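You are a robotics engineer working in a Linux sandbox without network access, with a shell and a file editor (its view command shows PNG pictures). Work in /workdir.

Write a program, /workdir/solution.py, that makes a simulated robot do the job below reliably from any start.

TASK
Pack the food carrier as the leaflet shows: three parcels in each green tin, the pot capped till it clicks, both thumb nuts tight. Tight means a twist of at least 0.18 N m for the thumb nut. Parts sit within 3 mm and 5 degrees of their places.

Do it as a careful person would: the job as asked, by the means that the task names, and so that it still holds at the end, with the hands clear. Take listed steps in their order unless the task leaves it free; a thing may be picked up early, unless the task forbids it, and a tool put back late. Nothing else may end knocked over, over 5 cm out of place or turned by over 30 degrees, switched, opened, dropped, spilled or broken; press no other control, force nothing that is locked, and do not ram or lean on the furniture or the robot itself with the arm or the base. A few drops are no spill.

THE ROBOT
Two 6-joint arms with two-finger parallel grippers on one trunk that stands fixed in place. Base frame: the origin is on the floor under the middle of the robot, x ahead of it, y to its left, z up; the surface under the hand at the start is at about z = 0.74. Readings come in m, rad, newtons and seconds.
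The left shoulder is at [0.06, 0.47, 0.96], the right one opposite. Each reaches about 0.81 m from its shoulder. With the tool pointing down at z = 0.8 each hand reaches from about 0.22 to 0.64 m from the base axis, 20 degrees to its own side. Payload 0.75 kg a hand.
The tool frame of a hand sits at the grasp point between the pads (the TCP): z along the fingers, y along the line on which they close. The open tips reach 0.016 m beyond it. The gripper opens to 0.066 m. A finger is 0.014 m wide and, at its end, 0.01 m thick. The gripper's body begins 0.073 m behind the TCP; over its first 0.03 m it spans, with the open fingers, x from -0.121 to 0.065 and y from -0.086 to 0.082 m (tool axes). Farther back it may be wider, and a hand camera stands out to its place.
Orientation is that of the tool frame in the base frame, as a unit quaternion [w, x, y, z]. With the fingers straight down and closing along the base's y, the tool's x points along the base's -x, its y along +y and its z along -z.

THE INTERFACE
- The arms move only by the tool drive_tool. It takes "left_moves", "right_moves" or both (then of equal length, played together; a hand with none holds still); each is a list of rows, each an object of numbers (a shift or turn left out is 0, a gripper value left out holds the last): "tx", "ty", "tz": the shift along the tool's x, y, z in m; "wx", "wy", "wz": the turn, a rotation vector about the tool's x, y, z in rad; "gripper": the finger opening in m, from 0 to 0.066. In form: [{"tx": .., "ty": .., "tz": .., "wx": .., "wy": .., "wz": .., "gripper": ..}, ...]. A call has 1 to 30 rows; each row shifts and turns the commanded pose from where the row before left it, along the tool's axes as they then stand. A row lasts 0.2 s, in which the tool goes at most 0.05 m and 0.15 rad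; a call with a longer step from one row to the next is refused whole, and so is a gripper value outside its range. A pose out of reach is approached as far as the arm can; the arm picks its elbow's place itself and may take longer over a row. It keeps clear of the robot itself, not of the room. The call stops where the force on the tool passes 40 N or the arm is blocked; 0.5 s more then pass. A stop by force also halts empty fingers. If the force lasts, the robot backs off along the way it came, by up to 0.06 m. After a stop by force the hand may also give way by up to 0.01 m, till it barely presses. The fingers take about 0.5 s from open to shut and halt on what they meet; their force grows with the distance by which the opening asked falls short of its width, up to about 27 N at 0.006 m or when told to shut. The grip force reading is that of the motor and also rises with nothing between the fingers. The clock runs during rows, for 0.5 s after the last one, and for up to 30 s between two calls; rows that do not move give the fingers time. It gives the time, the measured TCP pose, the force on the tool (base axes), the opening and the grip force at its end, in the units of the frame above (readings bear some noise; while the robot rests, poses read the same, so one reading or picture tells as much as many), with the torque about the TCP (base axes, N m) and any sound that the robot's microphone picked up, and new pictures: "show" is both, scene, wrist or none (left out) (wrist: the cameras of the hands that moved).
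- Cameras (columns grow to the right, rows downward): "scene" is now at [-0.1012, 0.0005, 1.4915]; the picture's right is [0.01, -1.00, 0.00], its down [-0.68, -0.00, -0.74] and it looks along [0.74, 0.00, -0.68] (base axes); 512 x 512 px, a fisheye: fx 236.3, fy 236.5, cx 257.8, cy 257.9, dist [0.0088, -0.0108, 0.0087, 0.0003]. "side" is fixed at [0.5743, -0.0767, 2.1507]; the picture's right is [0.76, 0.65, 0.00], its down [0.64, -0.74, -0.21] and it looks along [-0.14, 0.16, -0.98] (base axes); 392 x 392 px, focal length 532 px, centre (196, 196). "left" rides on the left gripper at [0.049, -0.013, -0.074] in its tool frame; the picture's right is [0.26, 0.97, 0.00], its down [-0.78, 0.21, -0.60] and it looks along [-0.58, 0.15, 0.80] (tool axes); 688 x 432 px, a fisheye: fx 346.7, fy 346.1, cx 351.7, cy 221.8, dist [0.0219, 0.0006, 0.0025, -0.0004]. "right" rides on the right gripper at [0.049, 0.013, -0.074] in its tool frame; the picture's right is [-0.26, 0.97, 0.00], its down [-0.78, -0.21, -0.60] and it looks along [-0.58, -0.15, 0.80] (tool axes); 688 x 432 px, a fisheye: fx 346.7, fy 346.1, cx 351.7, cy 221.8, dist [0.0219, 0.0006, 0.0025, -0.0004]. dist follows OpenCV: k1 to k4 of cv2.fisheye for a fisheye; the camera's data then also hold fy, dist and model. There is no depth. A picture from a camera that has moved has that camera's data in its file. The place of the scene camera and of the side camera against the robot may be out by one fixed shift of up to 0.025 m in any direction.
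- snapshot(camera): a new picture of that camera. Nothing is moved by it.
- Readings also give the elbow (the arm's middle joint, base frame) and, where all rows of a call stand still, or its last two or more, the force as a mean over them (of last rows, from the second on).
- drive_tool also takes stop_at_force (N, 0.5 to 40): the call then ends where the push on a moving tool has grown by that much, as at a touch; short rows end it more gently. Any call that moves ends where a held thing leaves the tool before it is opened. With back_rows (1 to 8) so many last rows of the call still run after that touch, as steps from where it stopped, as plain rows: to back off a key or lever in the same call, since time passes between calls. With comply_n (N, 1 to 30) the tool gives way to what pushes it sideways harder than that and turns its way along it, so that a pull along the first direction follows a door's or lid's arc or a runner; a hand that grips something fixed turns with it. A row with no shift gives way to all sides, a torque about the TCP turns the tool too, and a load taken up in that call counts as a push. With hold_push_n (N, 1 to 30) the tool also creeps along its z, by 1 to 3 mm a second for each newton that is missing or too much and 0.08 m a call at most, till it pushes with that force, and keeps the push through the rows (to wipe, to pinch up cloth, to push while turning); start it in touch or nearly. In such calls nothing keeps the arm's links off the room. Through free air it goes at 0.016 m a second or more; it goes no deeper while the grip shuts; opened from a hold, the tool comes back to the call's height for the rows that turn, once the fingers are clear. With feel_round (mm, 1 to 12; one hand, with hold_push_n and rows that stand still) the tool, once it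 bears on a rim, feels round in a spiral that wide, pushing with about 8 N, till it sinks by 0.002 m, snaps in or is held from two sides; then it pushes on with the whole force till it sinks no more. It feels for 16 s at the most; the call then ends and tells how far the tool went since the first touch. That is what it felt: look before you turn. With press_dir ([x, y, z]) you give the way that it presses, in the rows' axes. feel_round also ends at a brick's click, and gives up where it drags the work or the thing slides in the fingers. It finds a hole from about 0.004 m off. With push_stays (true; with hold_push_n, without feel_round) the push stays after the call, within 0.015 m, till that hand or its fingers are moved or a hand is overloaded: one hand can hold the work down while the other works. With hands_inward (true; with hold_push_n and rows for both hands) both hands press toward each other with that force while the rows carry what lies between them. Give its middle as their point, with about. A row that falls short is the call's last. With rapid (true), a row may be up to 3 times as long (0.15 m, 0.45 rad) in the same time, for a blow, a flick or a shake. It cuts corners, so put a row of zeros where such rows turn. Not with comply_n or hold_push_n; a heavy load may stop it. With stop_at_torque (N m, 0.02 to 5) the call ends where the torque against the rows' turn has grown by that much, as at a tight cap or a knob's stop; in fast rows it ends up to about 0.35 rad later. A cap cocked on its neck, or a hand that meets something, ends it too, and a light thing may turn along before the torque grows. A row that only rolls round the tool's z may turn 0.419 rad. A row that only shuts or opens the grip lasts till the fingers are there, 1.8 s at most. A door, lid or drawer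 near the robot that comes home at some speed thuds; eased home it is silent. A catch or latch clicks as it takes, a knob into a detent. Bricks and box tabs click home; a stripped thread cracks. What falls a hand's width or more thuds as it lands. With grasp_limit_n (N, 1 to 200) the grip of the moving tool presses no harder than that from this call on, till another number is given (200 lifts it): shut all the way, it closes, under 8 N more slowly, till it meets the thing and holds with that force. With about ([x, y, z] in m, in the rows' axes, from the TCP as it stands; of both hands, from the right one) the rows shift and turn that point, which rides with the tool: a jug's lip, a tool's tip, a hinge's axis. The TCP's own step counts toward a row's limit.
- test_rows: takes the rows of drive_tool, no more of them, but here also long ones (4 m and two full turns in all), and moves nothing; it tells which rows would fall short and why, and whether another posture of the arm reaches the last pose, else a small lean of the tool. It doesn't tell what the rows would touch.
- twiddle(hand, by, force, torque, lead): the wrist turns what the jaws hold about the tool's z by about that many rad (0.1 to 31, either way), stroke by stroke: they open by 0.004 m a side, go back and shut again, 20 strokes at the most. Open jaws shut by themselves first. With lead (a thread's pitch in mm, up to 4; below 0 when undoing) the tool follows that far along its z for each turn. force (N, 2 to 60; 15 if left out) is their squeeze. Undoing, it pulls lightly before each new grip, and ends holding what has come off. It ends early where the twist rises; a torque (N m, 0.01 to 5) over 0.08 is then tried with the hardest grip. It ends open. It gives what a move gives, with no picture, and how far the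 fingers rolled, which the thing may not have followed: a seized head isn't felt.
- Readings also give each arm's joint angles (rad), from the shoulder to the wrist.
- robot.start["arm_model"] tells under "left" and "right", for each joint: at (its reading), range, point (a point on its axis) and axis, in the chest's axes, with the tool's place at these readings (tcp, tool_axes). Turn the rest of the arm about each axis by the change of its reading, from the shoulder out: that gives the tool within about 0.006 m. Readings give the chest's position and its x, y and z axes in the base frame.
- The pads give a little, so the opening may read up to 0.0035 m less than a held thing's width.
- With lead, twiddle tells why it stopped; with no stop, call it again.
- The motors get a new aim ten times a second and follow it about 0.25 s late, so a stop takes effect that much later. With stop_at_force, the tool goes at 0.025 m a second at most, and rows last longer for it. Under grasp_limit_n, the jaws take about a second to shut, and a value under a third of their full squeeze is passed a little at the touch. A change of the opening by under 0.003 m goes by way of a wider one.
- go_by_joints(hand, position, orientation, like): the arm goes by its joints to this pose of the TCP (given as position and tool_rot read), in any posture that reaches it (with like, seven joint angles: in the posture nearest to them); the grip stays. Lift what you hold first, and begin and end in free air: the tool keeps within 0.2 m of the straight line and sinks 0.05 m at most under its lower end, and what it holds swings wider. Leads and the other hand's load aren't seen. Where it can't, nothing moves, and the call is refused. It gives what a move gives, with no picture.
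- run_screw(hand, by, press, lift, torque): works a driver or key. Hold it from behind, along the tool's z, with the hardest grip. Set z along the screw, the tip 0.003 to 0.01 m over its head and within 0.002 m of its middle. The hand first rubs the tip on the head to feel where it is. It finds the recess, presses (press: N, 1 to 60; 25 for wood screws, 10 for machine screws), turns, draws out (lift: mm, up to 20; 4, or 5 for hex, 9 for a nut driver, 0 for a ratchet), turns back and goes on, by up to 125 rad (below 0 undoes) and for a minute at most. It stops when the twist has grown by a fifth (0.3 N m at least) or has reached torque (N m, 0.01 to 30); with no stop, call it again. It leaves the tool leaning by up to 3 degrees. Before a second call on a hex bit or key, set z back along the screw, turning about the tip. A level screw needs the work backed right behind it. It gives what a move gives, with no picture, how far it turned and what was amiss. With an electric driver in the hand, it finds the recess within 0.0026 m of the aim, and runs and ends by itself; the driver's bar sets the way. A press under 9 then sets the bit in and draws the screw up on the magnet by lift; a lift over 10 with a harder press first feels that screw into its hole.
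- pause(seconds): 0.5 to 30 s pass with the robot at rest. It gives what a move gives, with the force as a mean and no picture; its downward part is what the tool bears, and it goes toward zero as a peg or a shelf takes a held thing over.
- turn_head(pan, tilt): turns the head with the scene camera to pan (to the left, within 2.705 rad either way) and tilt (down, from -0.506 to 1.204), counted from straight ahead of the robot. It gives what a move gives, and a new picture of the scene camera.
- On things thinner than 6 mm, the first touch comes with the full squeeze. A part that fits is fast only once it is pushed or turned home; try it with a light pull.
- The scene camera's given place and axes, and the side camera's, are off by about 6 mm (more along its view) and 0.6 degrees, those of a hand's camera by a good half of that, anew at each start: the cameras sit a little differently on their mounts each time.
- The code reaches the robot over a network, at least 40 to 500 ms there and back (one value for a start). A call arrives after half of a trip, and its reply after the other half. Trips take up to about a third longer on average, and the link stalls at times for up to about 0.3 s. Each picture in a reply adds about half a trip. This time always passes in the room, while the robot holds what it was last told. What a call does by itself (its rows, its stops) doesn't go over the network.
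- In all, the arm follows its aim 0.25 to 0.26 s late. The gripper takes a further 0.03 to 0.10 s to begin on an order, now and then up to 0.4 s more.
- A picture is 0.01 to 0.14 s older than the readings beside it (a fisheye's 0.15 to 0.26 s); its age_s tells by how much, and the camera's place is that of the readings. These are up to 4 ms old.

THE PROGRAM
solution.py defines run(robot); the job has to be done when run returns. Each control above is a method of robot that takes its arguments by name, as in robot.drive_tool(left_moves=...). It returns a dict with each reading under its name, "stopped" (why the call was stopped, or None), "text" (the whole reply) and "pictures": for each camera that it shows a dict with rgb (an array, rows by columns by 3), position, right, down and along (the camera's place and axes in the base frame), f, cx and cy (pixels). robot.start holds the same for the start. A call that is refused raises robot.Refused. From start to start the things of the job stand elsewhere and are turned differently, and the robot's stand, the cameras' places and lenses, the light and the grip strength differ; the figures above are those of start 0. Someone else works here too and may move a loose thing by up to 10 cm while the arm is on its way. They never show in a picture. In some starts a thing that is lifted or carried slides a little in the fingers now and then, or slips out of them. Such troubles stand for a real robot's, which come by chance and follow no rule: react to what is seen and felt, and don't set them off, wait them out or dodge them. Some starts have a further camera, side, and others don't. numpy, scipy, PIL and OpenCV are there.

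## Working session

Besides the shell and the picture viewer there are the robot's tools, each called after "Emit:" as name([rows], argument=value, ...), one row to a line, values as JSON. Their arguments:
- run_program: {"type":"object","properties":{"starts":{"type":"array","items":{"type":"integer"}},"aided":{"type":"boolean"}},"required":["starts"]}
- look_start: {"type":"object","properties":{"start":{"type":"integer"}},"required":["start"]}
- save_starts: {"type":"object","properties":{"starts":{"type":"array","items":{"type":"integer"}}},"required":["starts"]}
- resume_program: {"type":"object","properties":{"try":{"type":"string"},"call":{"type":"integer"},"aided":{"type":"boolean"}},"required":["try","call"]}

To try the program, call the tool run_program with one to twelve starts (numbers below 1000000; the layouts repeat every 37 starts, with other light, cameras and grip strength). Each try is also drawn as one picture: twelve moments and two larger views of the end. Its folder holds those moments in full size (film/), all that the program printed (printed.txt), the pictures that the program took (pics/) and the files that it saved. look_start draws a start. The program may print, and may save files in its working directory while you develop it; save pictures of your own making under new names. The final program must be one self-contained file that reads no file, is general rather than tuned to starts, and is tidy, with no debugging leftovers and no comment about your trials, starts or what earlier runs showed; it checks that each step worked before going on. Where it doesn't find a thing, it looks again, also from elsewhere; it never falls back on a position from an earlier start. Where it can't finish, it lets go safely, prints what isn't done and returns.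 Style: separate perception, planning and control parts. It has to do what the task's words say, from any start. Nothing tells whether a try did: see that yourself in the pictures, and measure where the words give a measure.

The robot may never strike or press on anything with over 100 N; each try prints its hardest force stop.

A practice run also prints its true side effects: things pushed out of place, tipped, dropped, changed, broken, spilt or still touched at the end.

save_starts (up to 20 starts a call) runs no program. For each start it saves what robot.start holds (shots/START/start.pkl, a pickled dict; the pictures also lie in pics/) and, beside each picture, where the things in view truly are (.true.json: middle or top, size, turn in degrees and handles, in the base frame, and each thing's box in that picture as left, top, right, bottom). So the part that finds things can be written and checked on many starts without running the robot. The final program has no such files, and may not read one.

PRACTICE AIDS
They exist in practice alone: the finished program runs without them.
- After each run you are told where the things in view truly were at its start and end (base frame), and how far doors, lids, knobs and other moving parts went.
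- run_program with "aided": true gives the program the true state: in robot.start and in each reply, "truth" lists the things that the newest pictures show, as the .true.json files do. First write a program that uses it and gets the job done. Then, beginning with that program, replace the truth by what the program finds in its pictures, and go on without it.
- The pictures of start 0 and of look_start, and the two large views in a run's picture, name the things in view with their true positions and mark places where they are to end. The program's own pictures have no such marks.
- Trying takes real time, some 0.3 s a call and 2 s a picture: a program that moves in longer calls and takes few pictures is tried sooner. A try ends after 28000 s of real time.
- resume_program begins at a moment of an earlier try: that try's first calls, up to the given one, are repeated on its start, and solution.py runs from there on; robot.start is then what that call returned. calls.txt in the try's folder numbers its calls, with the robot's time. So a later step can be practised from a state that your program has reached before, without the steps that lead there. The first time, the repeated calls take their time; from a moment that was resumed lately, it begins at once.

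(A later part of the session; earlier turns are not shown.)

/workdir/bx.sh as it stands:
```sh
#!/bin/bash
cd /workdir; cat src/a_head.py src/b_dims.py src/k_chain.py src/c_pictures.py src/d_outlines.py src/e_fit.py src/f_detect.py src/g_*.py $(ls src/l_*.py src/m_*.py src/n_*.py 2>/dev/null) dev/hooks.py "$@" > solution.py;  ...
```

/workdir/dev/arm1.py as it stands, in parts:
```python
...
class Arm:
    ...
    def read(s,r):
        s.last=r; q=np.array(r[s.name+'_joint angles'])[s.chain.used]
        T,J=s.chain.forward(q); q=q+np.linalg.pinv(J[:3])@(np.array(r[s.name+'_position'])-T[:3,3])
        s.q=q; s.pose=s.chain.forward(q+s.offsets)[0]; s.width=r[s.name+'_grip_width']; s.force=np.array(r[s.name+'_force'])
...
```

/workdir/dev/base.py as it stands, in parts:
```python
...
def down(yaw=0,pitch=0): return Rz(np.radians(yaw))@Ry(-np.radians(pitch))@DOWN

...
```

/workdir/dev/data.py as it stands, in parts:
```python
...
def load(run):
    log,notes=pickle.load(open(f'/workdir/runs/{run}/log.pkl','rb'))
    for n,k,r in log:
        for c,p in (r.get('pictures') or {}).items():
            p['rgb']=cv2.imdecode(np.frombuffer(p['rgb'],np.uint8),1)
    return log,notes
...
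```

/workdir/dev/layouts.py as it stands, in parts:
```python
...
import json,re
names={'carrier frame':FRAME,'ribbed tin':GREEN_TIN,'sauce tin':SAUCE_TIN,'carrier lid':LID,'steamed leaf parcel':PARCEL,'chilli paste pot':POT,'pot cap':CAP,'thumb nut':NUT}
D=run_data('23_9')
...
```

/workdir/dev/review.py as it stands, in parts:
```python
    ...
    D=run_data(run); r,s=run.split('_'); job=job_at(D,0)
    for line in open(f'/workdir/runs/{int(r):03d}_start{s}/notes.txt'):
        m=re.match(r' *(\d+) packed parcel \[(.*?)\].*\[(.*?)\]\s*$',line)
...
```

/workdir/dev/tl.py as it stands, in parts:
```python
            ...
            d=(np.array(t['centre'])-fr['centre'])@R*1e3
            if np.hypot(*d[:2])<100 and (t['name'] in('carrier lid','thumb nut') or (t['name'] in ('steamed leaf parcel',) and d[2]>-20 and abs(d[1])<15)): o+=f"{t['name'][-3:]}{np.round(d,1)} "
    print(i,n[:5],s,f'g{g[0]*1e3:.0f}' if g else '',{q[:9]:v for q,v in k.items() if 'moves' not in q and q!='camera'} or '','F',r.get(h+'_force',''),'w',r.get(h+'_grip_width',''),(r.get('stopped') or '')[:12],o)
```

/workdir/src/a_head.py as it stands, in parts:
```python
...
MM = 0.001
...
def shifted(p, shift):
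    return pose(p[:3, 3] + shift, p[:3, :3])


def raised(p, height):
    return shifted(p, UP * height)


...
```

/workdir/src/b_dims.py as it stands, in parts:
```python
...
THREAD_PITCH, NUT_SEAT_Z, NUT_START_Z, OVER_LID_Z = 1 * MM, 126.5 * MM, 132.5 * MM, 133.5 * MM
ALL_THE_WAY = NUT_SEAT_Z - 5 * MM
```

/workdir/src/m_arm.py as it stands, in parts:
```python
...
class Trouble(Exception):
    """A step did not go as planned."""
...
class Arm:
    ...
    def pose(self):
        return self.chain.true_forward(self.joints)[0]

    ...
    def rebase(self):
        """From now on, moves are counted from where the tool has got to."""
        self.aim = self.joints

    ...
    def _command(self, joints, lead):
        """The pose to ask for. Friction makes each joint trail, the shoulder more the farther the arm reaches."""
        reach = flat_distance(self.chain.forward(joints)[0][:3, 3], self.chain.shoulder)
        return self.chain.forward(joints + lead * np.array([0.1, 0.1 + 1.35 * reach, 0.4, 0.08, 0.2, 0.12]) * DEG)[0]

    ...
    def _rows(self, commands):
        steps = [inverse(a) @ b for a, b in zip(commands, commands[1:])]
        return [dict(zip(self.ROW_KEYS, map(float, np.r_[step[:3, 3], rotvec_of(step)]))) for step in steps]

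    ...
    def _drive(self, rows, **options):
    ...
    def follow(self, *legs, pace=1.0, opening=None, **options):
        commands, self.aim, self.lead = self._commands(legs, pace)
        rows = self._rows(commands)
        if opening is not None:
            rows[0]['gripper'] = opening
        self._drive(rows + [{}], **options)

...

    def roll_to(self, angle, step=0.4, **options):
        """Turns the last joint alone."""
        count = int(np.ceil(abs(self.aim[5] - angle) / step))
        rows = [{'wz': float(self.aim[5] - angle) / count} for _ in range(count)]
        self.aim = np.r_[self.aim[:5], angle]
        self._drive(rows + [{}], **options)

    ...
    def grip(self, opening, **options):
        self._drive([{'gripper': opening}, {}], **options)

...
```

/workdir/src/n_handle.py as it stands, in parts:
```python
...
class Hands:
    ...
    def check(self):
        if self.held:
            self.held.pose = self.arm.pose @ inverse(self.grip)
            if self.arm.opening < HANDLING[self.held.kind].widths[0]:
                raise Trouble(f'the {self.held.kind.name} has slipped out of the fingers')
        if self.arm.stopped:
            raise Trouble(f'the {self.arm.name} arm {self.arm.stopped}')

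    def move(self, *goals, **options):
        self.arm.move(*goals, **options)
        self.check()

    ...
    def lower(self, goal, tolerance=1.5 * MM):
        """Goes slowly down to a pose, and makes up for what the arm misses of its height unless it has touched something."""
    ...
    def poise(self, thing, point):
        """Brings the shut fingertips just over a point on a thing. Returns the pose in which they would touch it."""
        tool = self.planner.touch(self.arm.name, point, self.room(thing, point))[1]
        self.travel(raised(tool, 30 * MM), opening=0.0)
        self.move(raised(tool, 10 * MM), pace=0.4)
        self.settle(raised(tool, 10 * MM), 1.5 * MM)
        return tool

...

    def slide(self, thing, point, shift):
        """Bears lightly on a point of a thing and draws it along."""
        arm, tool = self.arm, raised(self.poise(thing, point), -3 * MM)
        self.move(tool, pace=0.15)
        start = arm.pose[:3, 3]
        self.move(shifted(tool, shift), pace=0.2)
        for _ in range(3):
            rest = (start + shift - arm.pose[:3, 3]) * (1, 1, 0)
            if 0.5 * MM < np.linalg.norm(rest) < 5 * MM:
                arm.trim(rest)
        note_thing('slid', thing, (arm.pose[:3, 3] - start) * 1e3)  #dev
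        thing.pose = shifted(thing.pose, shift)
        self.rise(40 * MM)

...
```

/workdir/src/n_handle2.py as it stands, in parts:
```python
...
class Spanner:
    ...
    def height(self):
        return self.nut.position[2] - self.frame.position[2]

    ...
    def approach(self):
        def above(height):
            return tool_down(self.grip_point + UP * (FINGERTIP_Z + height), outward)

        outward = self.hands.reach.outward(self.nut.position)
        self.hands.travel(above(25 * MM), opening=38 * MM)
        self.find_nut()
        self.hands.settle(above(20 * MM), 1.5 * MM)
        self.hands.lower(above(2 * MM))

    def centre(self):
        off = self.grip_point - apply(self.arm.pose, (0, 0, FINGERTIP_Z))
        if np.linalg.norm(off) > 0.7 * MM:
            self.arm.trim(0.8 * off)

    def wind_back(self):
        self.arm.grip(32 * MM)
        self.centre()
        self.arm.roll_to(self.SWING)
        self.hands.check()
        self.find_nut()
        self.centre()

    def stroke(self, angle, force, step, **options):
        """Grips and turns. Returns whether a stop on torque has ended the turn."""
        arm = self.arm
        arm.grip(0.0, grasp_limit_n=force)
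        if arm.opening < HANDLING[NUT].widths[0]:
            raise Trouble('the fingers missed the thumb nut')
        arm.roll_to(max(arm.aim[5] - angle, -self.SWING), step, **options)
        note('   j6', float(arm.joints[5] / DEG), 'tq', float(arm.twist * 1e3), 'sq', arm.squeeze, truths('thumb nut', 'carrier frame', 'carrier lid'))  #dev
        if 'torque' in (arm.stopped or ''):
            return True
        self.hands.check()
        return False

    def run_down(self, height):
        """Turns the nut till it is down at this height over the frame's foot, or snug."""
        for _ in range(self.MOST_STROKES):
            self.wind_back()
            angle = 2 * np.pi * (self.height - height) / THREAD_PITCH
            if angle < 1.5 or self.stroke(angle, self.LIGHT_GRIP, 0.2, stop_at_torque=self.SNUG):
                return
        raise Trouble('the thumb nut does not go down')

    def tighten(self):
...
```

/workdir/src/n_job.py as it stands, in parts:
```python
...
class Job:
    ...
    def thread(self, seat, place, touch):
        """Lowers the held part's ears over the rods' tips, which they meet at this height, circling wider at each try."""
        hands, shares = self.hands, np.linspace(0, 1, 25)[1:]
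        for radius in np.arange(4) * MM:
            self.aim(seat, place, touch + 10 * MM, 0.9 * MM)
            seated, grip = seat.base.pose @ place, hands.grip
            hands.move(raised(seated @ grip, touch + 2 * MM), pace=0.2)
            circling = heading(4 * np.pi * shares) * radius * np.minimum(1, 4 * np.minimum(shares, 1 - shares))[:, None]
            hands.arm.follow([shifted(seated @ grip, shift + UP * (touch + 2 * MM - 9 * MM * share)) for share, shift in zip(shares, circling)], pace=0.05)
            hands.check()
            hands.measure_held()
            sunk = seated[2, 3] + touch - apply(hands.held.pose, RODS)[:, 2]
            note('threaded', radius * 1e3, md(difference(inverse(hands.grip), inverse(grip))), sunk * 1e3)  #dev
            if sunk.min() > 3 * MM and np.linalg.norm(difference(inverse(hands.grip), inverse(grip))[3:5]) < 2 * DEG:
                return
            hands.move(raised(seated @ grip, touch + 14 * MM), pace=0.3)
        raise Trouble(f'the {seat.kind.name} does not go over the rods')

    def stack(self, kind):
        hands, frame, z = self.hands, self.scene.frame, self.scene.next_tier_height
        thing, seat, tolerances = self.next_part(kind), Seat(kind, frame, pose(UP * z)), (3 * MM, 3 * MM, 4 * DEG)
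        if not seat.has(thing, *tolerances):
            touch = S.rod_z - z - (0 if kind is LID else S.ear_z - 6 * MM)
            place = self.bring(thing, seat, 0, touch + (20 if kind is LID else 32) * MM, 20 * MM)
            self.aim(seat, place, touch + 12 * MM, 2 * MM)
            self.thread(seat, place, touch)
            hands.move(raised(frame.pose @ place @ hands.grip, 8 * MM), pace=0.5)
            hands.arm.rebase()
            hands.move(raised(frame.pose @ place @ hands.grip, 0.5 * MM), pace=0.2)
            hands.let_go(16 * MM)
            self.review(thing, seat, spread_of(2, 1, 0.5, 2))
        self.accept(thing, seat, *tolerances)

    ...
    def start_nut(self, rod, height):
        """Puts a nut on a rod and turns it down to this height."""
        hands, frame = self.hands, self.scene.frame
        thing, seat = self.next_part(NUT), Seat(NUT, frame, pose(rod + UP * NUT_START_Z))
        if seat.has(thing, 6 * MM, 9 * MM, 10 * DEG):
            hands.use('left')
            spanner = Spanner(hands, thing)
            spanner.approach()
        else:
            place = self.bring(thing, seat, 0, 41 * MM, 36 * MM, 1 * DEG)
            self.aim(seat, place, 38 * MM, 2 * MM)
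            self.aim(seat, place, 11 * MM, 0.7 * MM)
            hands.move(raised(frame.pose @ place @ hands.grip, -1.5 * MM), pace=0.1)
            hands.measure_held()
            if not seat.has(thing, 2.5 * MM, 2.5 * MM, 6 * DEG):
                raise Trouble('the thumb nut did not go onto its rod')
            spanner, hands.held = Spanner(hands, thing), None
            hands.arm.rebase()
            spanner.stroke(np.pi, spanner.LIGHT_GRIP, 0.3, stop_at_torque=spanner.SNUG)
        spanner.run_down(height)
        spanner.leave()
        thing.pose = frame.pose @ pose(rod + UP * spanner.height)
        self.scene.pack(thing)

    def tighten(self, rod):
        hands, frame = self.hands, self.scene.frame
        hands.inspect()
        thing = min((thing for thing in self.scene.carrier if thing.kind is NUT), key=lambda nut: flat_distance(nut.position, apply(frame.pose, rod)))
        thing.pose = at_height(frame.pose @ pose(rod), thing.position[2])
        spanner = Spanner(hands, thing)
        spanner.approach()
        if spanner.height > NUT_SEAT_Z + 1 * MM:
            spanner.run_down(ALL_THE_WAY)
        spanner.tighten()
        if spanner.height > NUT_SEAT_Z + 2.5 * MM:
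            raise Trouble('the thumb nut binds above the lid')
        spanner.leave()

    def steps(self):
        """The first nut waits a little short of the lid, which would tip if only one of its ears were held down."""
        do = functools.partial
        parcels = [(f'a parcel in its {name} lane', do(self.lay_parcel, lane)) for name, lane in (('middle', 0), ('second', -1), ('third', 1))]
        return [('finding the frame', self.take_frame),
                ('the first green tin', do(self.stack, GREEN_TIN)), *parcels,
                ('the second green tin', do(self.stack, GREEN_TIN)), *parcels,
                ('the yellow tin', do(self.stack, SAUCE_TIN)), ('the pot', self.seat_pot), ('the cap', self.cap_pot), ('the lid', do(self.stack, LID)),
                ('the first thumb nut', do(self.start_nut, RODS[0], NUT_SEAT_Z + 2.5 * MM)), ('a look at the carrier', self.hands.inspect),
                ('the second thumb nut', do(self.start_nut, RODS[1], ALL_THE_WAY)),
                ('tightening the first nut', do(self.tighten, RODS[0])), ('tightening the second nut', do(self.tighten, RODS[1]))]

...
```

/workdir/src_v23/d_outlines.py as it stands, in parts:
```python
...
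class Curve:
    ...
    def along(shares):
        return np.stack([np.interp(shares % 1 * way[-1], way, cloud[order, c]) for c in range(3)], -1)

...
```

```bash
cd /workdir && python3 - <<'EOF'
p='src/m_arm.py'; s=open(p).read()
s=s.replace('''    def roll_to(self, angle''','''    def relax(self):
        """Takes back what was asked for on account of friction, so that the joints do not creep on."""
        commands, self.lead = [self._command(self.aim, lead) for lead in (self.lead, np.zeros(6))], np.zeros(6)
        self._drive(self._rows(commands))
        self.rebase()

    def roll_to(self, angle''')
open(p,'w').write(s)

p='src/n_handle2.py'; s=open(p).read()
s=s.replace('''        self.hands.lower(above(2 * MM))
''','''        self.hands.lower(above(0.5 * MM))
        self.arm.relax()
''')
s=s.replace('''    def wind_back(self):
        self.arm.grip(32 * MM)
        self.centre()
        self.arm.roll_to(self.SWING)
''','''    def wind(self, angle=SWING):
        """Brings the open fingers round to where a stroke begins."""
        self.arm.grip(32 * MM)
        self.centre()
        self.arm.roll_to(angle)
''')
s=s.replace("self.wind_back()","self.wind()")
s=s.replace('''        """Turns the nut till it is down at this height over the frame's foot, or snug."""
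        for _ in range(self.MOST_STROKES):
            self.wind()
            angle = 2 * np.pi * (self.height - height) / THREAD_PITCH
            if angle < 1.5 or self.stroke(angle, self.LIGHT_GRIP, 0.2, stop_at_torque=self.SNUG):
                return
        raise Trouble('the thumb nut does not go down')
''','''        """Turns the nut down to this height over the frame's foot. Returns whether it has got snug before that."""
        stops = 0
        for _ in range(self.MOST_STROKES):
            self.wind()
            angle = 2 * np.pi * (self.height - height) / THREAD_PITCH
            if angle < 1.5 or stops > (self.height > NUT_SEAT_Z + 0.5 * MM):
                return stops > 0
            stops = stops + 1 if self.stroke(angle, self.LIGHT_GRIP, 0.2, stop_at_torque=self.SNUG) else 0
        raise Trouble('the thumb nut does not go down')

    def ease_off(self):
        self.wind(-np.pi / 4)
        self.stroke(-np.pi, self.FIRM_GRIP, 0.2)
''')
open(p,'w').write(s)

p='src/n_job.py'; s=open(p).read()
s=s.replace('''        """Puts a nut on a rod and turns it down to this height."""''','''        """Puts a nut on a rod and turns it down to this height, or to just short of the lid."""''')
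s=s.replace('''            hands.arm.rebase()
            spanner.stroke(np.pi, spanner.LIGHT_GRIP, 0.3, stop_at_torque=spanner.SNUG)
        spanner.run_down(height)
''','''            hands.arm.relax()
            spanner.stroke(np.pi, spanner.LIGHT_GRIP, 0.3, stop_at_torque=spanner.SNUG)
        if spanner.run_down(height):
            spanner.ease_off()
''')
s=s.replace('''        if spanner.height > NUT_SEAT_Z + 1 * MM:
            spanner.run_down(ALL_THE_WAY)
        spanner.tighten()
        if spanner.height > NUT_SEAT_Z + 2.5 * MM:''','''        spanner.run_down(ALL_THE_WAY)
        spanner.tighten()
        if spanner.height > NUT_SEAT_Z + 2.5 * MM:''')
s=s.replace('''        """The first nut waits a little short of the lid, which would tip if only one of its ears were held down."""''','''        """Both nuts are brought close to the lid before either is tightened: held down by one ear only, it would tip."""''')
s=s.replace("NUT_SEAT_Z + 2.5 * MM)), ('a look","NUT_SEAT_Z + 1.4 * MM)), ('a look")
open(p,'w').write(s)

p='src/n_handle.py'; s=open(p).read()
s=s.replace('''    def slide(self, thing, point, shift):
        """Bears lightly on a point of a thing and draws it along."""
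        arm, tool = self.arm, raised(self.poise(thing, point), -3 * MM)
        self.move(tool, pace=0.15)
        start = arm.pose[:3, 3]
        self.move(shifted(tool, shift), pace=0.2)
''','''    def slide(self, thing, point, shift):
        """Bears lightly on a point of a thing and draws it along. The arm rises once it is under way, so it aims deeper then."""
        arm, tool = self.arm, raised(self.poise(thing, point), -3 * MM)
        self.move(tool, pace=0.15)
        start, share = arm.pose[:3, 3], min(1.0, 20 * MM / np.linalg.norm(shift))
        sunk = raised(tool, -0.25 * share * np.linalg.norm(shift))
        arm.follow([shifted(sunk, share * shift), shifted(sunk, shift)], pace=0.2)
        self.check()
''')
open(p,'w').write(s)
EOF
python3 - <<'EOF'
import pickle
for s in (10,15,9,33):
    D=pickle.load(open(f'/workdir/runs/024_start{s}/log.pkl','rb')); print(s,{k:v[0] for k,v in D['saves'].items() if v[0]!='laid'})
EOF
```

```text
10 {46: 'step 0', 51: 'step 1', 81: 'step 2', 109: 'step 3', 132: 'step 4', 158: 'step 5', 186: 'step 6', 209: 'step 7', 251: 'step 8', 339: 'step 9', 367: 'step 10', 390: 'step 11', 444: 'step 12', 475: 'step 13', 558: 'step 14', 561: 'step 15', 663: 'step 16', 720: 'step 17'}
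15 {46: 'step 0', 51: 'step 1', 80: 'step 2', 111: 'step 3', 138: 'step 4', 168: 'step 5', 196: 'step 6', 385: 'step 7', 431: 'step 8', 607: 'step 9', 635: 'step 10', 683: 'step 11', 736: 'step 12', 767: 'step 13', 853: 'step 14', 856: 'step 15', 965: 'step 16', 1100: 'step 17'}
9 {46: 'step 0', 51: 'step 1', 80: 'step 2', 127: 'step 3', 185: 'step 4', 229: 'step 5', 259: 'step 6', 304: 'step 7', 351: 'step 8', 398: 'step 9', 427: 'step 10', 477: 'step 11', 533: 'step 12', 586: 'step 13', 662: 'step 14', 665: 'step 15', 768: 'step 16', 892: 'step 17'}
33 {46: 'step 0', 51: 'step 1', 85: 'step 2', 126: 'step 3', 153: 'step 4', 193: 'step 5', 224: 'step 6', 273: 'step 7', 317: 'step 8', 363: 'step 9', 394: 'step 10', 441: 'step 11', 497: 'step 12', 528: 'step 13', 606: 'step 14', 609: 'step 15', 708: 'step 16', 825: 'step 17'}
```

```bash
cd /workdir && python3 - <<'EOF'
p='src/n_handle2.py'; s=open(p).read()
s=s.replace('''            if angle < 1.5 or stops > (self.height > NUT_SEAT_Z + 0.5 * MM):
                return stops > 0
''','''            is_snug = stops == 2 or (stops == 1 and self.height < NUT_SEAT_Z + 0.5 * MM)
            if is_snug or angle < 1.5:
                return is_snug
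''')
open(p,'w').write(s)
EOF
./bx.sh; cat > sm.py <<'EOF'
#!/usr/bin/env python3
# sm.py RUN : troubles and true final misfits (aided runs)
import sys,glob,pickle,re,numpy as np
def R(a): a=np.radians(a); return np.array([[np.cos(a),-np.sin(a),0],[np.sin(a),np.cos(a),0],[0,0,1]])
def w(a): return (a+90)%180-90
for d in sorted(glob.glob(f'/workdir/runs/{int(sys.argv[1]):03d}_start*')):
    N=open(d+'/notes.txt').read().split('\n'); D=pickle.load(open(d+'/log.pkl','rb'))
    print('==',d[-12:],len(D['log']),'calls; pulls',sum(' pull ' in l for l in N),'slides',sum(' slid ' in l for l in N),'rethread',sum(' threaded ' in l for l in N)-4)
    for l in N:
        if 'TROUBLE' in l or 'Error' in l: print('   ',l[:160])
    Ts=[r['truth'] for n,k,r in D['log'] if r.get('truth')]
    if not Ts: continue
    T=max(Ts[-40:][::-1],key=lambda T:sum(t['name']=='steamed leaf parcel' for t in T)); fr=[t for t in T if t['name']=='carrier frame']
    f0=[t for T0 in Ts[:50] for t in T0 if t['name']=='carrier frame'][0]
    if not fr: continue
    fr=fr[0]; o=f"    frame moved {np.linalg.norm(np.subtract(fr['centre'],f0['centre']))*1e3:.0f}mm {w(fr['yaw']-f0['yaw']):.0f}deg;"
    tins=[t for t in T if t['name']=='ribbed tin']
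    for t in sorted(T,key=lambda t:t['centre'][2]):
        if t['name']=='steamed leaf parcel' and tins:
            b=min(tins,key=lambda b:abs(b['centre'][2]-0.006-t['centre'][2])); e=(np.subtract(t['centre'],b['centre']))@R(b['yaw'])*1e3; e[1]-=35*np.clip(round(e[1]/35),-1,1); o+=f" {np.hypot(*e[:2]):.1f}"
    print(o)
EOF
chmod +x sm.py; ./sm.py 24
```

```text
== /024_start10 756 calls; pulls 2 slides 3 rethread 0
    frame moved 9mm 0deg; 1.4 1.0 1.3 3.0 4.2 4.8
== /024_start15 1135 calls; pulls 13 slides 13 rethread 0
    289 TROUBLE the parcel is out of reach
    530 TROUBLE the parcel is out of reach
    650 TROUBLE the pot has slipped out of the fingers
    984 TROUBLE the thumb nut is not where it was
    1047 TROUBLE the thumb nut does not get tight
    frame moved 17mm 2deg; 1.4 1.1 1.8 6.0 4.5 5.6
== /024_start33 860 calls; pulls 0 slides 0 rethread 0
    160 TROUBLE the parcel is not where it was
    772 TROUBLE the thumb nut does not get tight
    frame moved 10mm -6deg; 1.0 0.4 1.4 2.9 1.8 2.0
== s/024_start9 927 calls; pulls 0 slides 1 rethread 0
    137 TROUBLE the parcel has slipped out of the fingers
    826 TROUBLE the thumb nut does not get tight
    frame moved 8mm -1deg; 3.6 1.4 1.2 5.7 7.5 7.1
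```

Emit:
run_program(starts=[2,6,13,23,11,28], aided=true)

```text
start 2: the program ran to its end; ended at 1537 s after 861 calls; force stops 0; side effects: none; picture: runs/025_start2/film.png
truly, at the start (base frame, m): carrier frame middle [0.384, 0.146, 0.809], turned -94.0 degrees; ribbed tin middle [0.396, 0.463, 0.759], turned -93.0 degrees; steamed leaf parcel middle [0.339, -0.023, 0.753], turned -87.0 degrees; steamed leaf parcel middle [0.323, -0.237, 0.749], turned -67.0 degrees; steamed leaf parcel middle [0.408, -0.025, 0.753], turned -17.0 degrees; ribbed tin middle [0.608, 0.484, 0.759], turned 110.0 degrees; steamed leaf parcel middle [0.339, -0.117, 0.753], turned -93.0 degrees; steamed leaf parcel middle [0.395, -0.098, 0.753], turned -74.0 degrees; steamed leaf parcel middle [0.666, -0.173, 0.749], turned -49.0 degrees; sauce tin middle [0.559, 0.183, 0.759], turned 86.0 degrees; chilli paste pot middle [0.504, -0.348, 0.753], turned 112.0 degrees; carrier lid middle [0.586, -0.025, 0.762], turned -90.0 degrees; pot cap middle [0.423, -0.245, 0.745], turned -64.0 degrees; thumb nut middle [0.569, -0.177, 0.748], turned -85.0 degrees; thumb nut middle [0.339, -0.362, 0.748], turned -35.0 degrees; parcel tray middle [0.399, -0.07, 0.745], turned -90.0 degrees
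truly, at the end (base frame, m): carrier frame middle [0.382, 0.145, 0.809], turned -93.0 degrees; ribbed tin middle [0.383, 0.144, 0.766], turned 87.0 degrees; steamed leaf parcel middle [0.348, 0.146, 0.76], turned -93.0 degrees; steamed leaf parcel middle [0.416, 0.142, 0.798], turned 87.0 degrees; steamed leaf parcel middle [0.384, 0.143, 0.76], turned -93.0 degrees; ribbed tin middle [0.383, 0.144, 0.804], turned 87.0 degrees; steamed leaf parcel middle [0.384, 0.143, 0.798], turned -93.0 degrees; steamed leaf parcel middle [0.417, 0.142, 0.76], turned -93.0 degrees; steamed leaf parcel middle [0.347, 0.147, 0.798], turned 86.0 degrees; sauce tin middle [0.382, 0.144, 0.842], turned 87.0 degrees; carrier lid middle [0.382, 0.145, 0.883], turned 87.0 degrees; pot cap middle [0.383, 0.144, 0.851], turned -137.0 degrees; thumb nut middle [0.377, 0.066, 0.874], turned 19.0 degrees; thumb nut middle [0.387, 0.224, 0.874], turned -82.0 degrees; press cradle middle [0.4, -0.49, 0.748], turned -90.0 degrees; flower stamp middle [0.344, 0.695, 0.748], turned -90.0 degrees
The carrier is packed: the cap has clicked and both thumb nuts are tight.

start 6: the program ran to its end; ended at 1443 s after 807 calls; force stops 0; side effects: none; picture: runs/025_start6/film.png
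truly, at the start (base frame, m): carrier frame middle [0.302, 0.295, 0.809], turned -96.0 degrees; ribbed tin middle [0.301, 0.558, 0.759], turned -88.0 degrees; steamed leaf parcel middle [0.28, 0.087, 0.753], turned -22.0 degrees; steamed leaf parcel middle [0.262, 0.154, 0.749], turned 172.0 degrees; steamed leaf parcel middle [0.359, 0.077, 0.753], turned -88.0 degrees; ribbed tin middle [0.579, 0.569, 0.759], turned -10.0 degrees; steamed leaf parcel middle [0.394, -0.228, 0.749], turned -45.0 degrees; steamed leaf parcel middle [0.335, -0.026, 0.753], turned -7.0 degrees; steamed leaf parcel middle [0.612, -0.115, 0.749], turned 138.0 degrees; sauce tin middle [0.464, 0.295, 0.759], turned -90.0 degrees; chilli paste pot middle [0.519, -0.079, 0.753], turned -125.0 degrees; carrier lid middle [0.483, 0.084, 0.762], turned -90.0 degrees; pot cap middle [0.345, -0.129, 0.745], turned -90.0 degrees; thumb nut middle [0.414, -0.158, 0.748], turned -55.0 degrees; thumb nut middle [0.27, -0.107, 0.748], turned -169.0 degrees; parcel tray middle [0.299, 0.03, 0.745], turned -90.0 degrees
truly, at the end (base frame, m): carrier frame middle [0.299, 0.296, 0.809], turned -97.0 degrees; ribbed tin middle [0.299, 0.295, 0.766], turned -97.0 degrees; steamed leaf parcel middle [0.333, 0.29, 0.76], turned -97.0 degrees; steamed leaf parcel middle [0.3, 0.294, 0.76], turned -97.0 degrees; steamed leaf parcel middle [0.265, 0.3, 0.76], turned 83.0 degrees; ribbed tin middle [0.299, 0.295, 0.804], turned 83.0 degrees; steamed leaf parcel middle [0.333, 0.291, 0.798], turned -97.0 degrees; steamed leaf parcel middle [0.3, 0.295, 0.798], turned 83.0 degrees; steamed leaf parcel middle [0.265, 0.299, 0.798], turned -97.0 degrees; sauce tin middle [0.299, 0.295, 0.842], turned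 -97.0 degrees; chilli paste pot middle [0.3, 0.295, 0.84], turned -143.0 degrees; carrier lid middle [0.299, 0.295, 0.883], turned -97.0 degrees; pot cap middle [0.3, 0.295, 0.851], turned -136.0 degrees; thumb nut middle [0.308, 0.374, 0.874], turned 92.0 degrees; thumb nut middle [0.289, 0.217, 0.874], turned -34.0 degrees; press cradle middle [0.3, -0.39, 0.748], turned -90.0 degrees
The carrier is packed: the cap has clicked and both thumb nuts are tight.

start 13: the program ran to its end; ended at 1555 s after 881 calls; force stops 0; side effects: none; picture: runs/025_start13/film.png
truly, at the start (base frame, m): carrier frame middle [0.323, 0.262, 0.809], turned -83.0 degrees; ribbed tin middle [0.327, 0.547, 0.759], turned -93.0 degrees; steamed leaf parcel middle [0.349, 0.08, 0.753], turned 46.0 degrees; steamed leaf parcel middle [0.331, -0.153, 0.749], turned -110.0 degrees; steamed leaf parcel middle [0.641, -0.19, 0.749], turned -62.0 degrees; ribbed tin middle [0.562, 0.557, 0.759], turned 164.0 degrees; steamed leaf parcel middle [0.285, -0.012, 0.753], turned -94.0 degrees; steamed leaf parcel middle [0.345, -0.013, 0.753], turned -87.0 degrees; steamed leaf parcel middle [0.404, -0.015, 0.753], turned -93.0 degrees; sauce tin middle [0.504, 0.303, 0.759], turned -93.0 degrees; chilli paste pot middle [0.31, -0.257, 0.753], turned 36.0 degrees; carrier lid middle [0.536, 0.075, 0.762], turned -90.0 degrees; pot cap middle [0.505, -0.165, 0.745], turned -9.0 degrees; thumb nut middle [0.535, -0.063, 0.748], turned 129.0 degrees; thumb nut middle [0.436, -0.105, 0.748], turned -70.0 degrees; parcel tray middle [0.346, 0.034, 0.745], turned -91.0 degrees
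truly, at the end (base frame, m): carrier frame middle [0.317, 0.261, 0.809], turned -84.0 degrees; ribbed tin middle [0.317, 0.262, 0.766], turned 96.0 degrees; steamed leaf parcel middle [0.317, 0.262, 0.76], turned 97.0 degrees; steamed leaf parcel middle [0.352, 0.264, 0.798], turned -83.0 degrees; steamed leaf parcel middle [0.283, 0.256, 0.798], turned 96.0 degrees; ribbed tin middle [0.317, 0.26, 0.804], turned 96.0 degrees; steamed leaf parcel middle [0.351, 0.265, 0.76], turned 97.0 degrees; steamed leaf parcel middle [0.282, 0.26, 0.76], turned -84.0 degrees; steamed leaf parcel middle [0.316, 0.26, 0.798], turned 96.0 degrees; sauce tin middle [0.317, 0.261, 0.842], turned 96.0 degrees; chilli paste pot middle [0.318, 0.261, 0.84], turned 18.0 degrees; carrier lid middle [0.318, 0.26, 0.883], turned 96.0 degrees; pot cap middle [0.318, 0.261, 0.851], turned 99.0 degrees; thumb nut middle [0.308, 0.339, 0.874], turned -46.0 degrees; thumb nut middle [0.326, 0.182, 0.874], turned -16.0 degrees; press cradle middle [0.35, -0.39, 0.748], turned -90.0 degrees
The carrier is packed: the cap has clicked and both thumb nuts are tight.

start 23: the program ran to its end; ended at 1470 s after 853 calls; force stops 0; side effects: none; picture: runs/025_start23/film.png
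truly, at the start (base frame, m): carrier frame middle [0.378, 0.279, 0.809], turned -74.0 degrees; ribbed tin middle [0.386, 0.527, 0.759], turned -101.0 degrees; steamed leaf parcel middle [0.333, 0.095, 0.753], turned -92.0 degrees; steamed leaf parcel middle [0.392, 0.09, 0.753], turned -99.0 degrees; steamed leaf parcel middle [0.532, -0.254, 0.749], turned 93.0 degrees; ribbed tin middle [0.645, 0.581, 0.759], turned 7.0 degrees; steamed leaf parcel middle [0.389, -0.229, 0.749], turned 82.0 degrees; steamed leaf parcel middle [0.347, -0.003, 0.753], turned -119.0 degrees; steamed leaf parcel middle [0.703, -0.164, 0.749], turned 91.0 degrees; sauce tin middle [0.56, 0.28, 0.759], turned -93.0 degrees; chilli paste pot middle [0.36, -0.133, 0.753], turned -90.0 degrees; carrier lid middle [0.58, 0.072, 0.762], turned -87.0 degrees; pot cap middle [0.432, -0.123, 0.745], turned 8.0 degrees; thumb nut middle [0.584, -0.074, 0.748], turned -146.0 degrees; thumb nut middle [0.649, -0.108, 0.748], turned 152.0 degrees; parcel tray middle [0.388, 0.043, 0.745], turned -95.0 degrees
truly, at the end (base frame, m): carrier frame middle [0.376, 0.278, 0.809], turned -75.0 degrees; ribbed tin middle [0.376, 0.278, 0.766], turned 105.0 degrees; steamed leaf parcel middle [0.343, 0.27, 0.76], turned -75.0 degrees; steamed leaf parcel middle [0.375, 0.277, 0.76], turned -75.0 degrees; steamed leaf parcel middle [0.342, 0.269, 0.798], turned 105.0 degrees; ribbed tin middle [0.375, 0.278, 0.804], turned -75.0 degrees; steamed leaf parcel middle [0.374, 0.279, 0.798], turned -75.0 degrees; steamed leaf parcel middle [0.409, 0.287, 0.76], turned -76.0 degrees; steamed leaf parcel middle [0.408, 0.286, 0.798], turned 105.0 degrees; sauce tin middle [0.377, 0.279, 0.842], turned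 -75.0 degrees; chilli paste pot middle [0.378, 0.279, 0.84], turned -65.0 degrees; carrier lid middle [0.376, 0.279, 0.883], turned 105.0 degrees; pot cap middle [0.378, 0.279, 0.851], turned -143.0 degrees; thumb nut middle [0.396, 0.202, 0.874], turned -118.0 degrees; thumb nut middle [0.355, 0.355, 0.874], turned 121.0 degrees; press cradle middle [0.4, -0.39, 0.748], turned -90.0 degrees
The carrier is packed: the cap has clicked and both thumb nuts are tight.

start 11: the program ran to its end; ended at 2094 s after 995 calls; force stops 1, the hardest at 40 N; side effects: none; picture: runs/025_start11/film.png
truly, at the start (base frame, m): carrier frame middle [0.374, 0.159, 0.809], turned -105.0 degrees; ribbed tin middle [0.376, 0.423, 0.759], turned -72.0 degrees; steamed leaf parcel middle [0.376, -0.028, 0.753], turned 158.0 degrees; steamed leaf parcel middle [0.601, -0.232, 0.749], turned -12.0 degrees; steamed leaf parcel middle [0.462, -0.036, 0.753], turned -85.0 degrees; ribbed tin middle [0.672, 0.448, 0.759], turned 19.0 degrees; steamed leaf parcel middle [0.348, -0.137, 0.753], turned -90.0 degrees; steamed leaf parcel middle [0.408, -0.117, 0.753], turned 98.0 degrees; steamed leaf parcel middle [0.468, -0.13, 0.753], turned -89.0 degrees; sauce tin middle [0.567, 0.196, 0.759], turned -93.0 degrees; chilli paste pot middle [0.353, -0.237, 0.753], turned 5.0 degrees; carrier lid middle [0.586, -0.025, 0.762], turned -90.0 degrees; pot cap middle [0.466, -0.266, 0.745], turned 130.0 degrees; thumb nut middle [0.548, -0.181, 0.748], turned 178.0 degrees; thumb nut middle [0.349, -0.296, 0.748], turned 141.0 degrees; parcel tray middle [0.405, -0.086, 0.745], turned -87.0 degrees
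truly, at the end (base frame, m): carrier frame middle [0.35, 0.143, 0.809], turned -99.0 degrees; ribbed tin middle [0.35, 0.143, 0.766], turned 81.0 degrees; steamed leaf parcel middle [0.351, 0.144, 0.76], turned 81.0 degrees; steamed leaf parcel middle [0.314, 0.151, 0.798], turned 80.0 degrees; steamed leaf parcel middle [0.316, 0.148, 0.76], turned 82.0 degrees; ribbed tin middle [0.35, 0.143, 0.804], turned 80.0 degrees; steamed leaf parcel middle [0.351, 0.143, 0.798], turned -100.0 degrees; steamed leaf parcel middle [0.384, 0.137, 0.76], turned 81.0 degrees; steamed leaf parcel middle [0.384, 0.138, 0.798], turned -100.0 degrees; sauce tin middle [0.349, 0.144, 0.842], turned 81.0 degrees; chilli paste pot middle [0.35, 0.143, 0.84], turned -123.0 degrees; carrier lid middle [0.349, 0.143, 0.883], turned 81.0 degrees; pot cap middle [0.35, 0.143, 0.851], turned -9.0 degrees; thumb nut middle [0.337, 0.065, 0.874], turned -7.0 degrees; thumb nut middle [0.363, 0.221, 0.874], turned 130.0 degrees; press cradle middle [0.4, -0.49, 0.748], turned -90.0 degrees
The carrier is packed: the cap has clicked and both thumb nuts are tight.

start 28: the program ran to its end; ended at 1648 s after 887 calls; force stops 1, the hardest at 46 N; side effects: none; picture: runs/025_start28/film.png
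truly, at the start (base frame, m): carrier frame middle [0.341, 0.141, 0.809], turned -104.0 degrees; ribbed tin middle [0.324, 0.386, 0.759], turned -90.0 degrees; steamed leaf parcel middle [0.355, 0.001, 0.749], turned 1.0 degrees; steamed leaf parcel middle [0.349, -0.073, 0.753], turned -94.0 degrees; steamed leaf parcel middle [0.599, -0.212, 0.749], turned -161.0 degrees; ribbed tin middle [0.509, 0.366, 0.759], turned 97.0 degrees; steamed leaf parcel middle [0.403, -0.1, 0.753], turned -88.0 degrees; steamed leaf parcel middle [0.655, -0.303, 0.749], turned -180.0 degrees; steamed leaf parcel middle [0.296, -0.268, 0.749], turned -3.0 degrees; sauce tin middle [0.515, 0.138, 0.759], turned -91.0 degrees; chilli paste pot middle [0.487, -0.216, 0.753], turned 0.0 degrees; carrier lid middle [0.536, -0.075, 0.762], turned -90.0 degrees; pot cap middle [0.539, -0.325, 0.745], turned -141.0 degrees; thumb nut middle [0.311, -0.322, 0.748], turned 75.0 degrees; thumb nut middle [0.3, -0.4, 0.748], turned -114.0 degrees; parcel tray middle [0.349, -0.12, 0.745], turned -90.0 degrees
truly, at the end (base frame, m): carrier frame middle [0.337, 0.14, 0.809], turned -106.0 degrees; ribbed tin middle [0.338, 0.139, 0.766], turned 74.0 degrees; steamed leaf parcel middle [0.338, 0.137, 0.76], turned -106.0 degrees; steamed leaf parcel middle [0.305, 0.149, 0.76], turned -106.0 degrees; steamed leaf parcel middle [0.371, 0.131, 0.798], turned -107.0 degrees; ribbed tin middle [0.338, 0.14, 0.804], turned 74.0 degrees; steamed leaf parcel middle [0.37, 0.129, 0.76], turned 73.0 degrees; steamed leaf parcel middle [0.304, 0.152, 0.798], turned -106.0 degrees; steamed leaf parcel middle [0.337, 0.139, 0.798], turned 74.0 degrees; sauce tin middle [0.338, 0.14, 0.842], turned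 74.0 degrees; chilli paste pot middle [0.339, 0.14, 0.84], turned -111.0 degrees; carrier lid middle [0.338, 0.14, 0.883], turned -106.0 degrees; pot cap middle [0.339, 0.14, 0.851], turned 107.0 degrees; thumb nut middle [0.315, 0.064, 0.874], turned 39.0 degrees; thumb nut middle [0.36, 0.216, 0.874], turned -109.0 degrees; flower stamp middle [0.294, 0.645, 0.748], turned -90.0 degrees
The carrier is packed: the cap has clicked and both thumb nuts are tight.
```

```bash
cd /workdir; ./sm.py 25; grep -n -B12 -A6 "force" runs/025_start11/notes.txt | grep -vE "fit|slide|test ok" | cut -c1-230 | head -50;  grep -n -B16 -A6 "force" runs/025_start28/notes.txt | grep -vE "fit|slide|test ok" | cut -c1-230 | head -50
```

```text
== /025_start11 996 calls; pulls 0 slides 0 rethread 0
    130 TROUBLE the left arm stopped in row 9 (left hand): the force on the tool passed its limit at 40 N (the readings are from after the stop); the commanded pose
    172 TROUBLE the carrier is not where it was
    327 TROUBLE something is in the way of the left hand
    frame moved 29mm 6deg; 1.4 0.7 0.8 2.5 1.0 1.2
== /025_start13 882 calls; pulls 2 slides 2 rethread 0
    153 TROUBLE something is in the way of the left hand
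    240 TROUBLE the parcel has turned in the fingers
    frame moved 6mm -1deg; 0.0 1.0 1.7 0.4 0.9 1.0
== s/025_start2 862 calls; pulls 1 slides 1 rethread 0
    frame moved 2mm 1deg; 0.2 1.4 1.0 2.0 1.4 1.6
== /025_start23 854 calls; pulls 2 slides 3 rethread 0
    231 TROUBLE the parcel has slipped out of the fingers
    frame moved 2mm -1deg; 1.3 1.4 0.8 0.8 1.4 1.3
== /025_start28 888 calls; pulls 0 slides 1 rethread 0
    168 TROUBLE the left arm stopped in row 7 (left hand): the force on the tool passed its limit at 46 N (the readings are from after the stop); the commanded pose
    191 TROUBLE the parcel is not where it was
    frame moved 4mm -2deg; 2.0 0.7 1.7 0.9 2.4 1.4
== s/025_start6 808 calls; pulls 1 slides 1 rethread 0
    frame moved 3mm -1deg; 1.0 1.4 1.0 0.8 1.0 0.8
216-126 held parcel [347.4 161.3 798.3] yaw -105.1 tilt 0.7 err [ 6.3 -5.6  0.8] yaw -1.1 truetilt 1
218-126 base green tin [380.3 153.2 747.5] yaw -105.2 tilt 0.3 err [ 6.4 -5.9  0.5] yaw -0.2 truetilt 0
219-127   l p [347.9 138.9 807.2] e [ 2.7 -5.3  8.9 -1.1 -1.  -0.4] F [-6.4  7.  14.4] w 29.50 
220-128   l p [347.8 140.9 807.8] e [ 2.6 -3.3  9.4 -0.8 -0.8  0.1] F [ 0.3 -3.2 25. ] w 29.50 
221-129   l p [347.7 138.9 806.6] e [ 2.6 -5.3  8.2 -1.5 -0.7 -0.2] F [ 3.2 -4.8 32.9] w 29.50 
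222:130   l p [347.3 139.  806.9] e [ 2.1 -5.2  8.6 -1.2 -0.9 -0.1] F [-1.9  3.4  1.8] w 29.50 stopped in row 9 (left hand): the force on the tool passed its limit at 40 N (the readings are from after the stop); the commanded pose
223:130 TROUBLE the left arm stopped in row 9 (left hand): the force on the tool passed its limit at 40 N (the readings are from after the stop); the commanded pose is now the measured one
224-131   l p [347.6 139.2 807.2] e [ 0.3  0.2  0.3  0.  -0.   0. ] F [-2.1  2.9  1.7] w 29.50 
225-132   l p [349.8 139.2 819.7] e [ 2.2 -0.   2.4 -0.2 -0.2  0.2] F [ 1.1 -0.6 -6.6] w 29.50 
227-134   l p [373.7 296.5 865.6] e [-0.1 -3.3 83.8 -1.1 -0.2 -0.4] F [ 1.6 -0.8  5.5] w 29.10 
228-135   l p [373.7 296.4 786.7] e [-0.1 -3.4  5.  -1.  -0.  -0.3] F [-0.9  0.2  3.4] w 29.10 
284-162 held parcel [ 404.1 -102.1  779.7] yaw 91.4 tilt 0.2 err [ 1.1 -3.1  0.2] yaw -0.6 truetilt 0
286-164   l p [376.3 140.  821. ] e [-1.8 -2.1  2.3 -1.   0.1 -0.1] F [1.5 0.4 3.8] w 29.00 
295-165 held parcel [375.9 125.6 799.3] yaw 75.7 tilt 1.3 err [ 2.  -3.3 -0.2] yaw -0.3 truetilt 1
297-165 base green tin [343.8 136.7 747.3] yaw -104.1 tilt 0.2 err [ 1.8 -3.2  0.3] yaw -0.1 truetilt 0
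298-166   l p [384.  135.3 813.3] e [ 5.9 -7.  15.  -1.6 -0.8  0.9] F [-8.9  6.8 23.3] w 29.00 
299-167   l p [386.5 140.2 811.2] e [ 8.5 -2.  12.9 -1.1 -1.6  0.9] F [ 0.2  2.3 39. ] w 29.00 
300:168   l p [385.  140.3 810.4] e [ 7.  -1.9 12.2 -0.6 -1.8 -0.1] F [ 0.7 -0.3  3.4] w 29.10 stopped in row 7 (left hand): the force on the tool passed its limit at 46 N (the readings are from after the stop); the commanded pose
301:168 TROUBLE the left arm stopped in row 7 (left hand): the force on the tool passed its limit at 46 N (the readings are from after the stop); the commanded pose is now the measured one
302-169   l p [384.9 140.  810.5] e [-0.1 -0.3  0.1 -0.  -0.  -0. ] F [ 1.  -1.1  2.6] w 29.10 
303-170   l p [386.1 138.1 825.3] e [ 1.2 -2.   4.8 -0.1 -0.4 -0.2] F [ 0.5 -2.5 -8.2] w 29.10 
305-172   l p [313.4 283.8 787.5] e [ 3.2 -1.7  5.5 -0.5 -0.5 -0.1] F [1.9 0.2 3.9] w 29.10 
```

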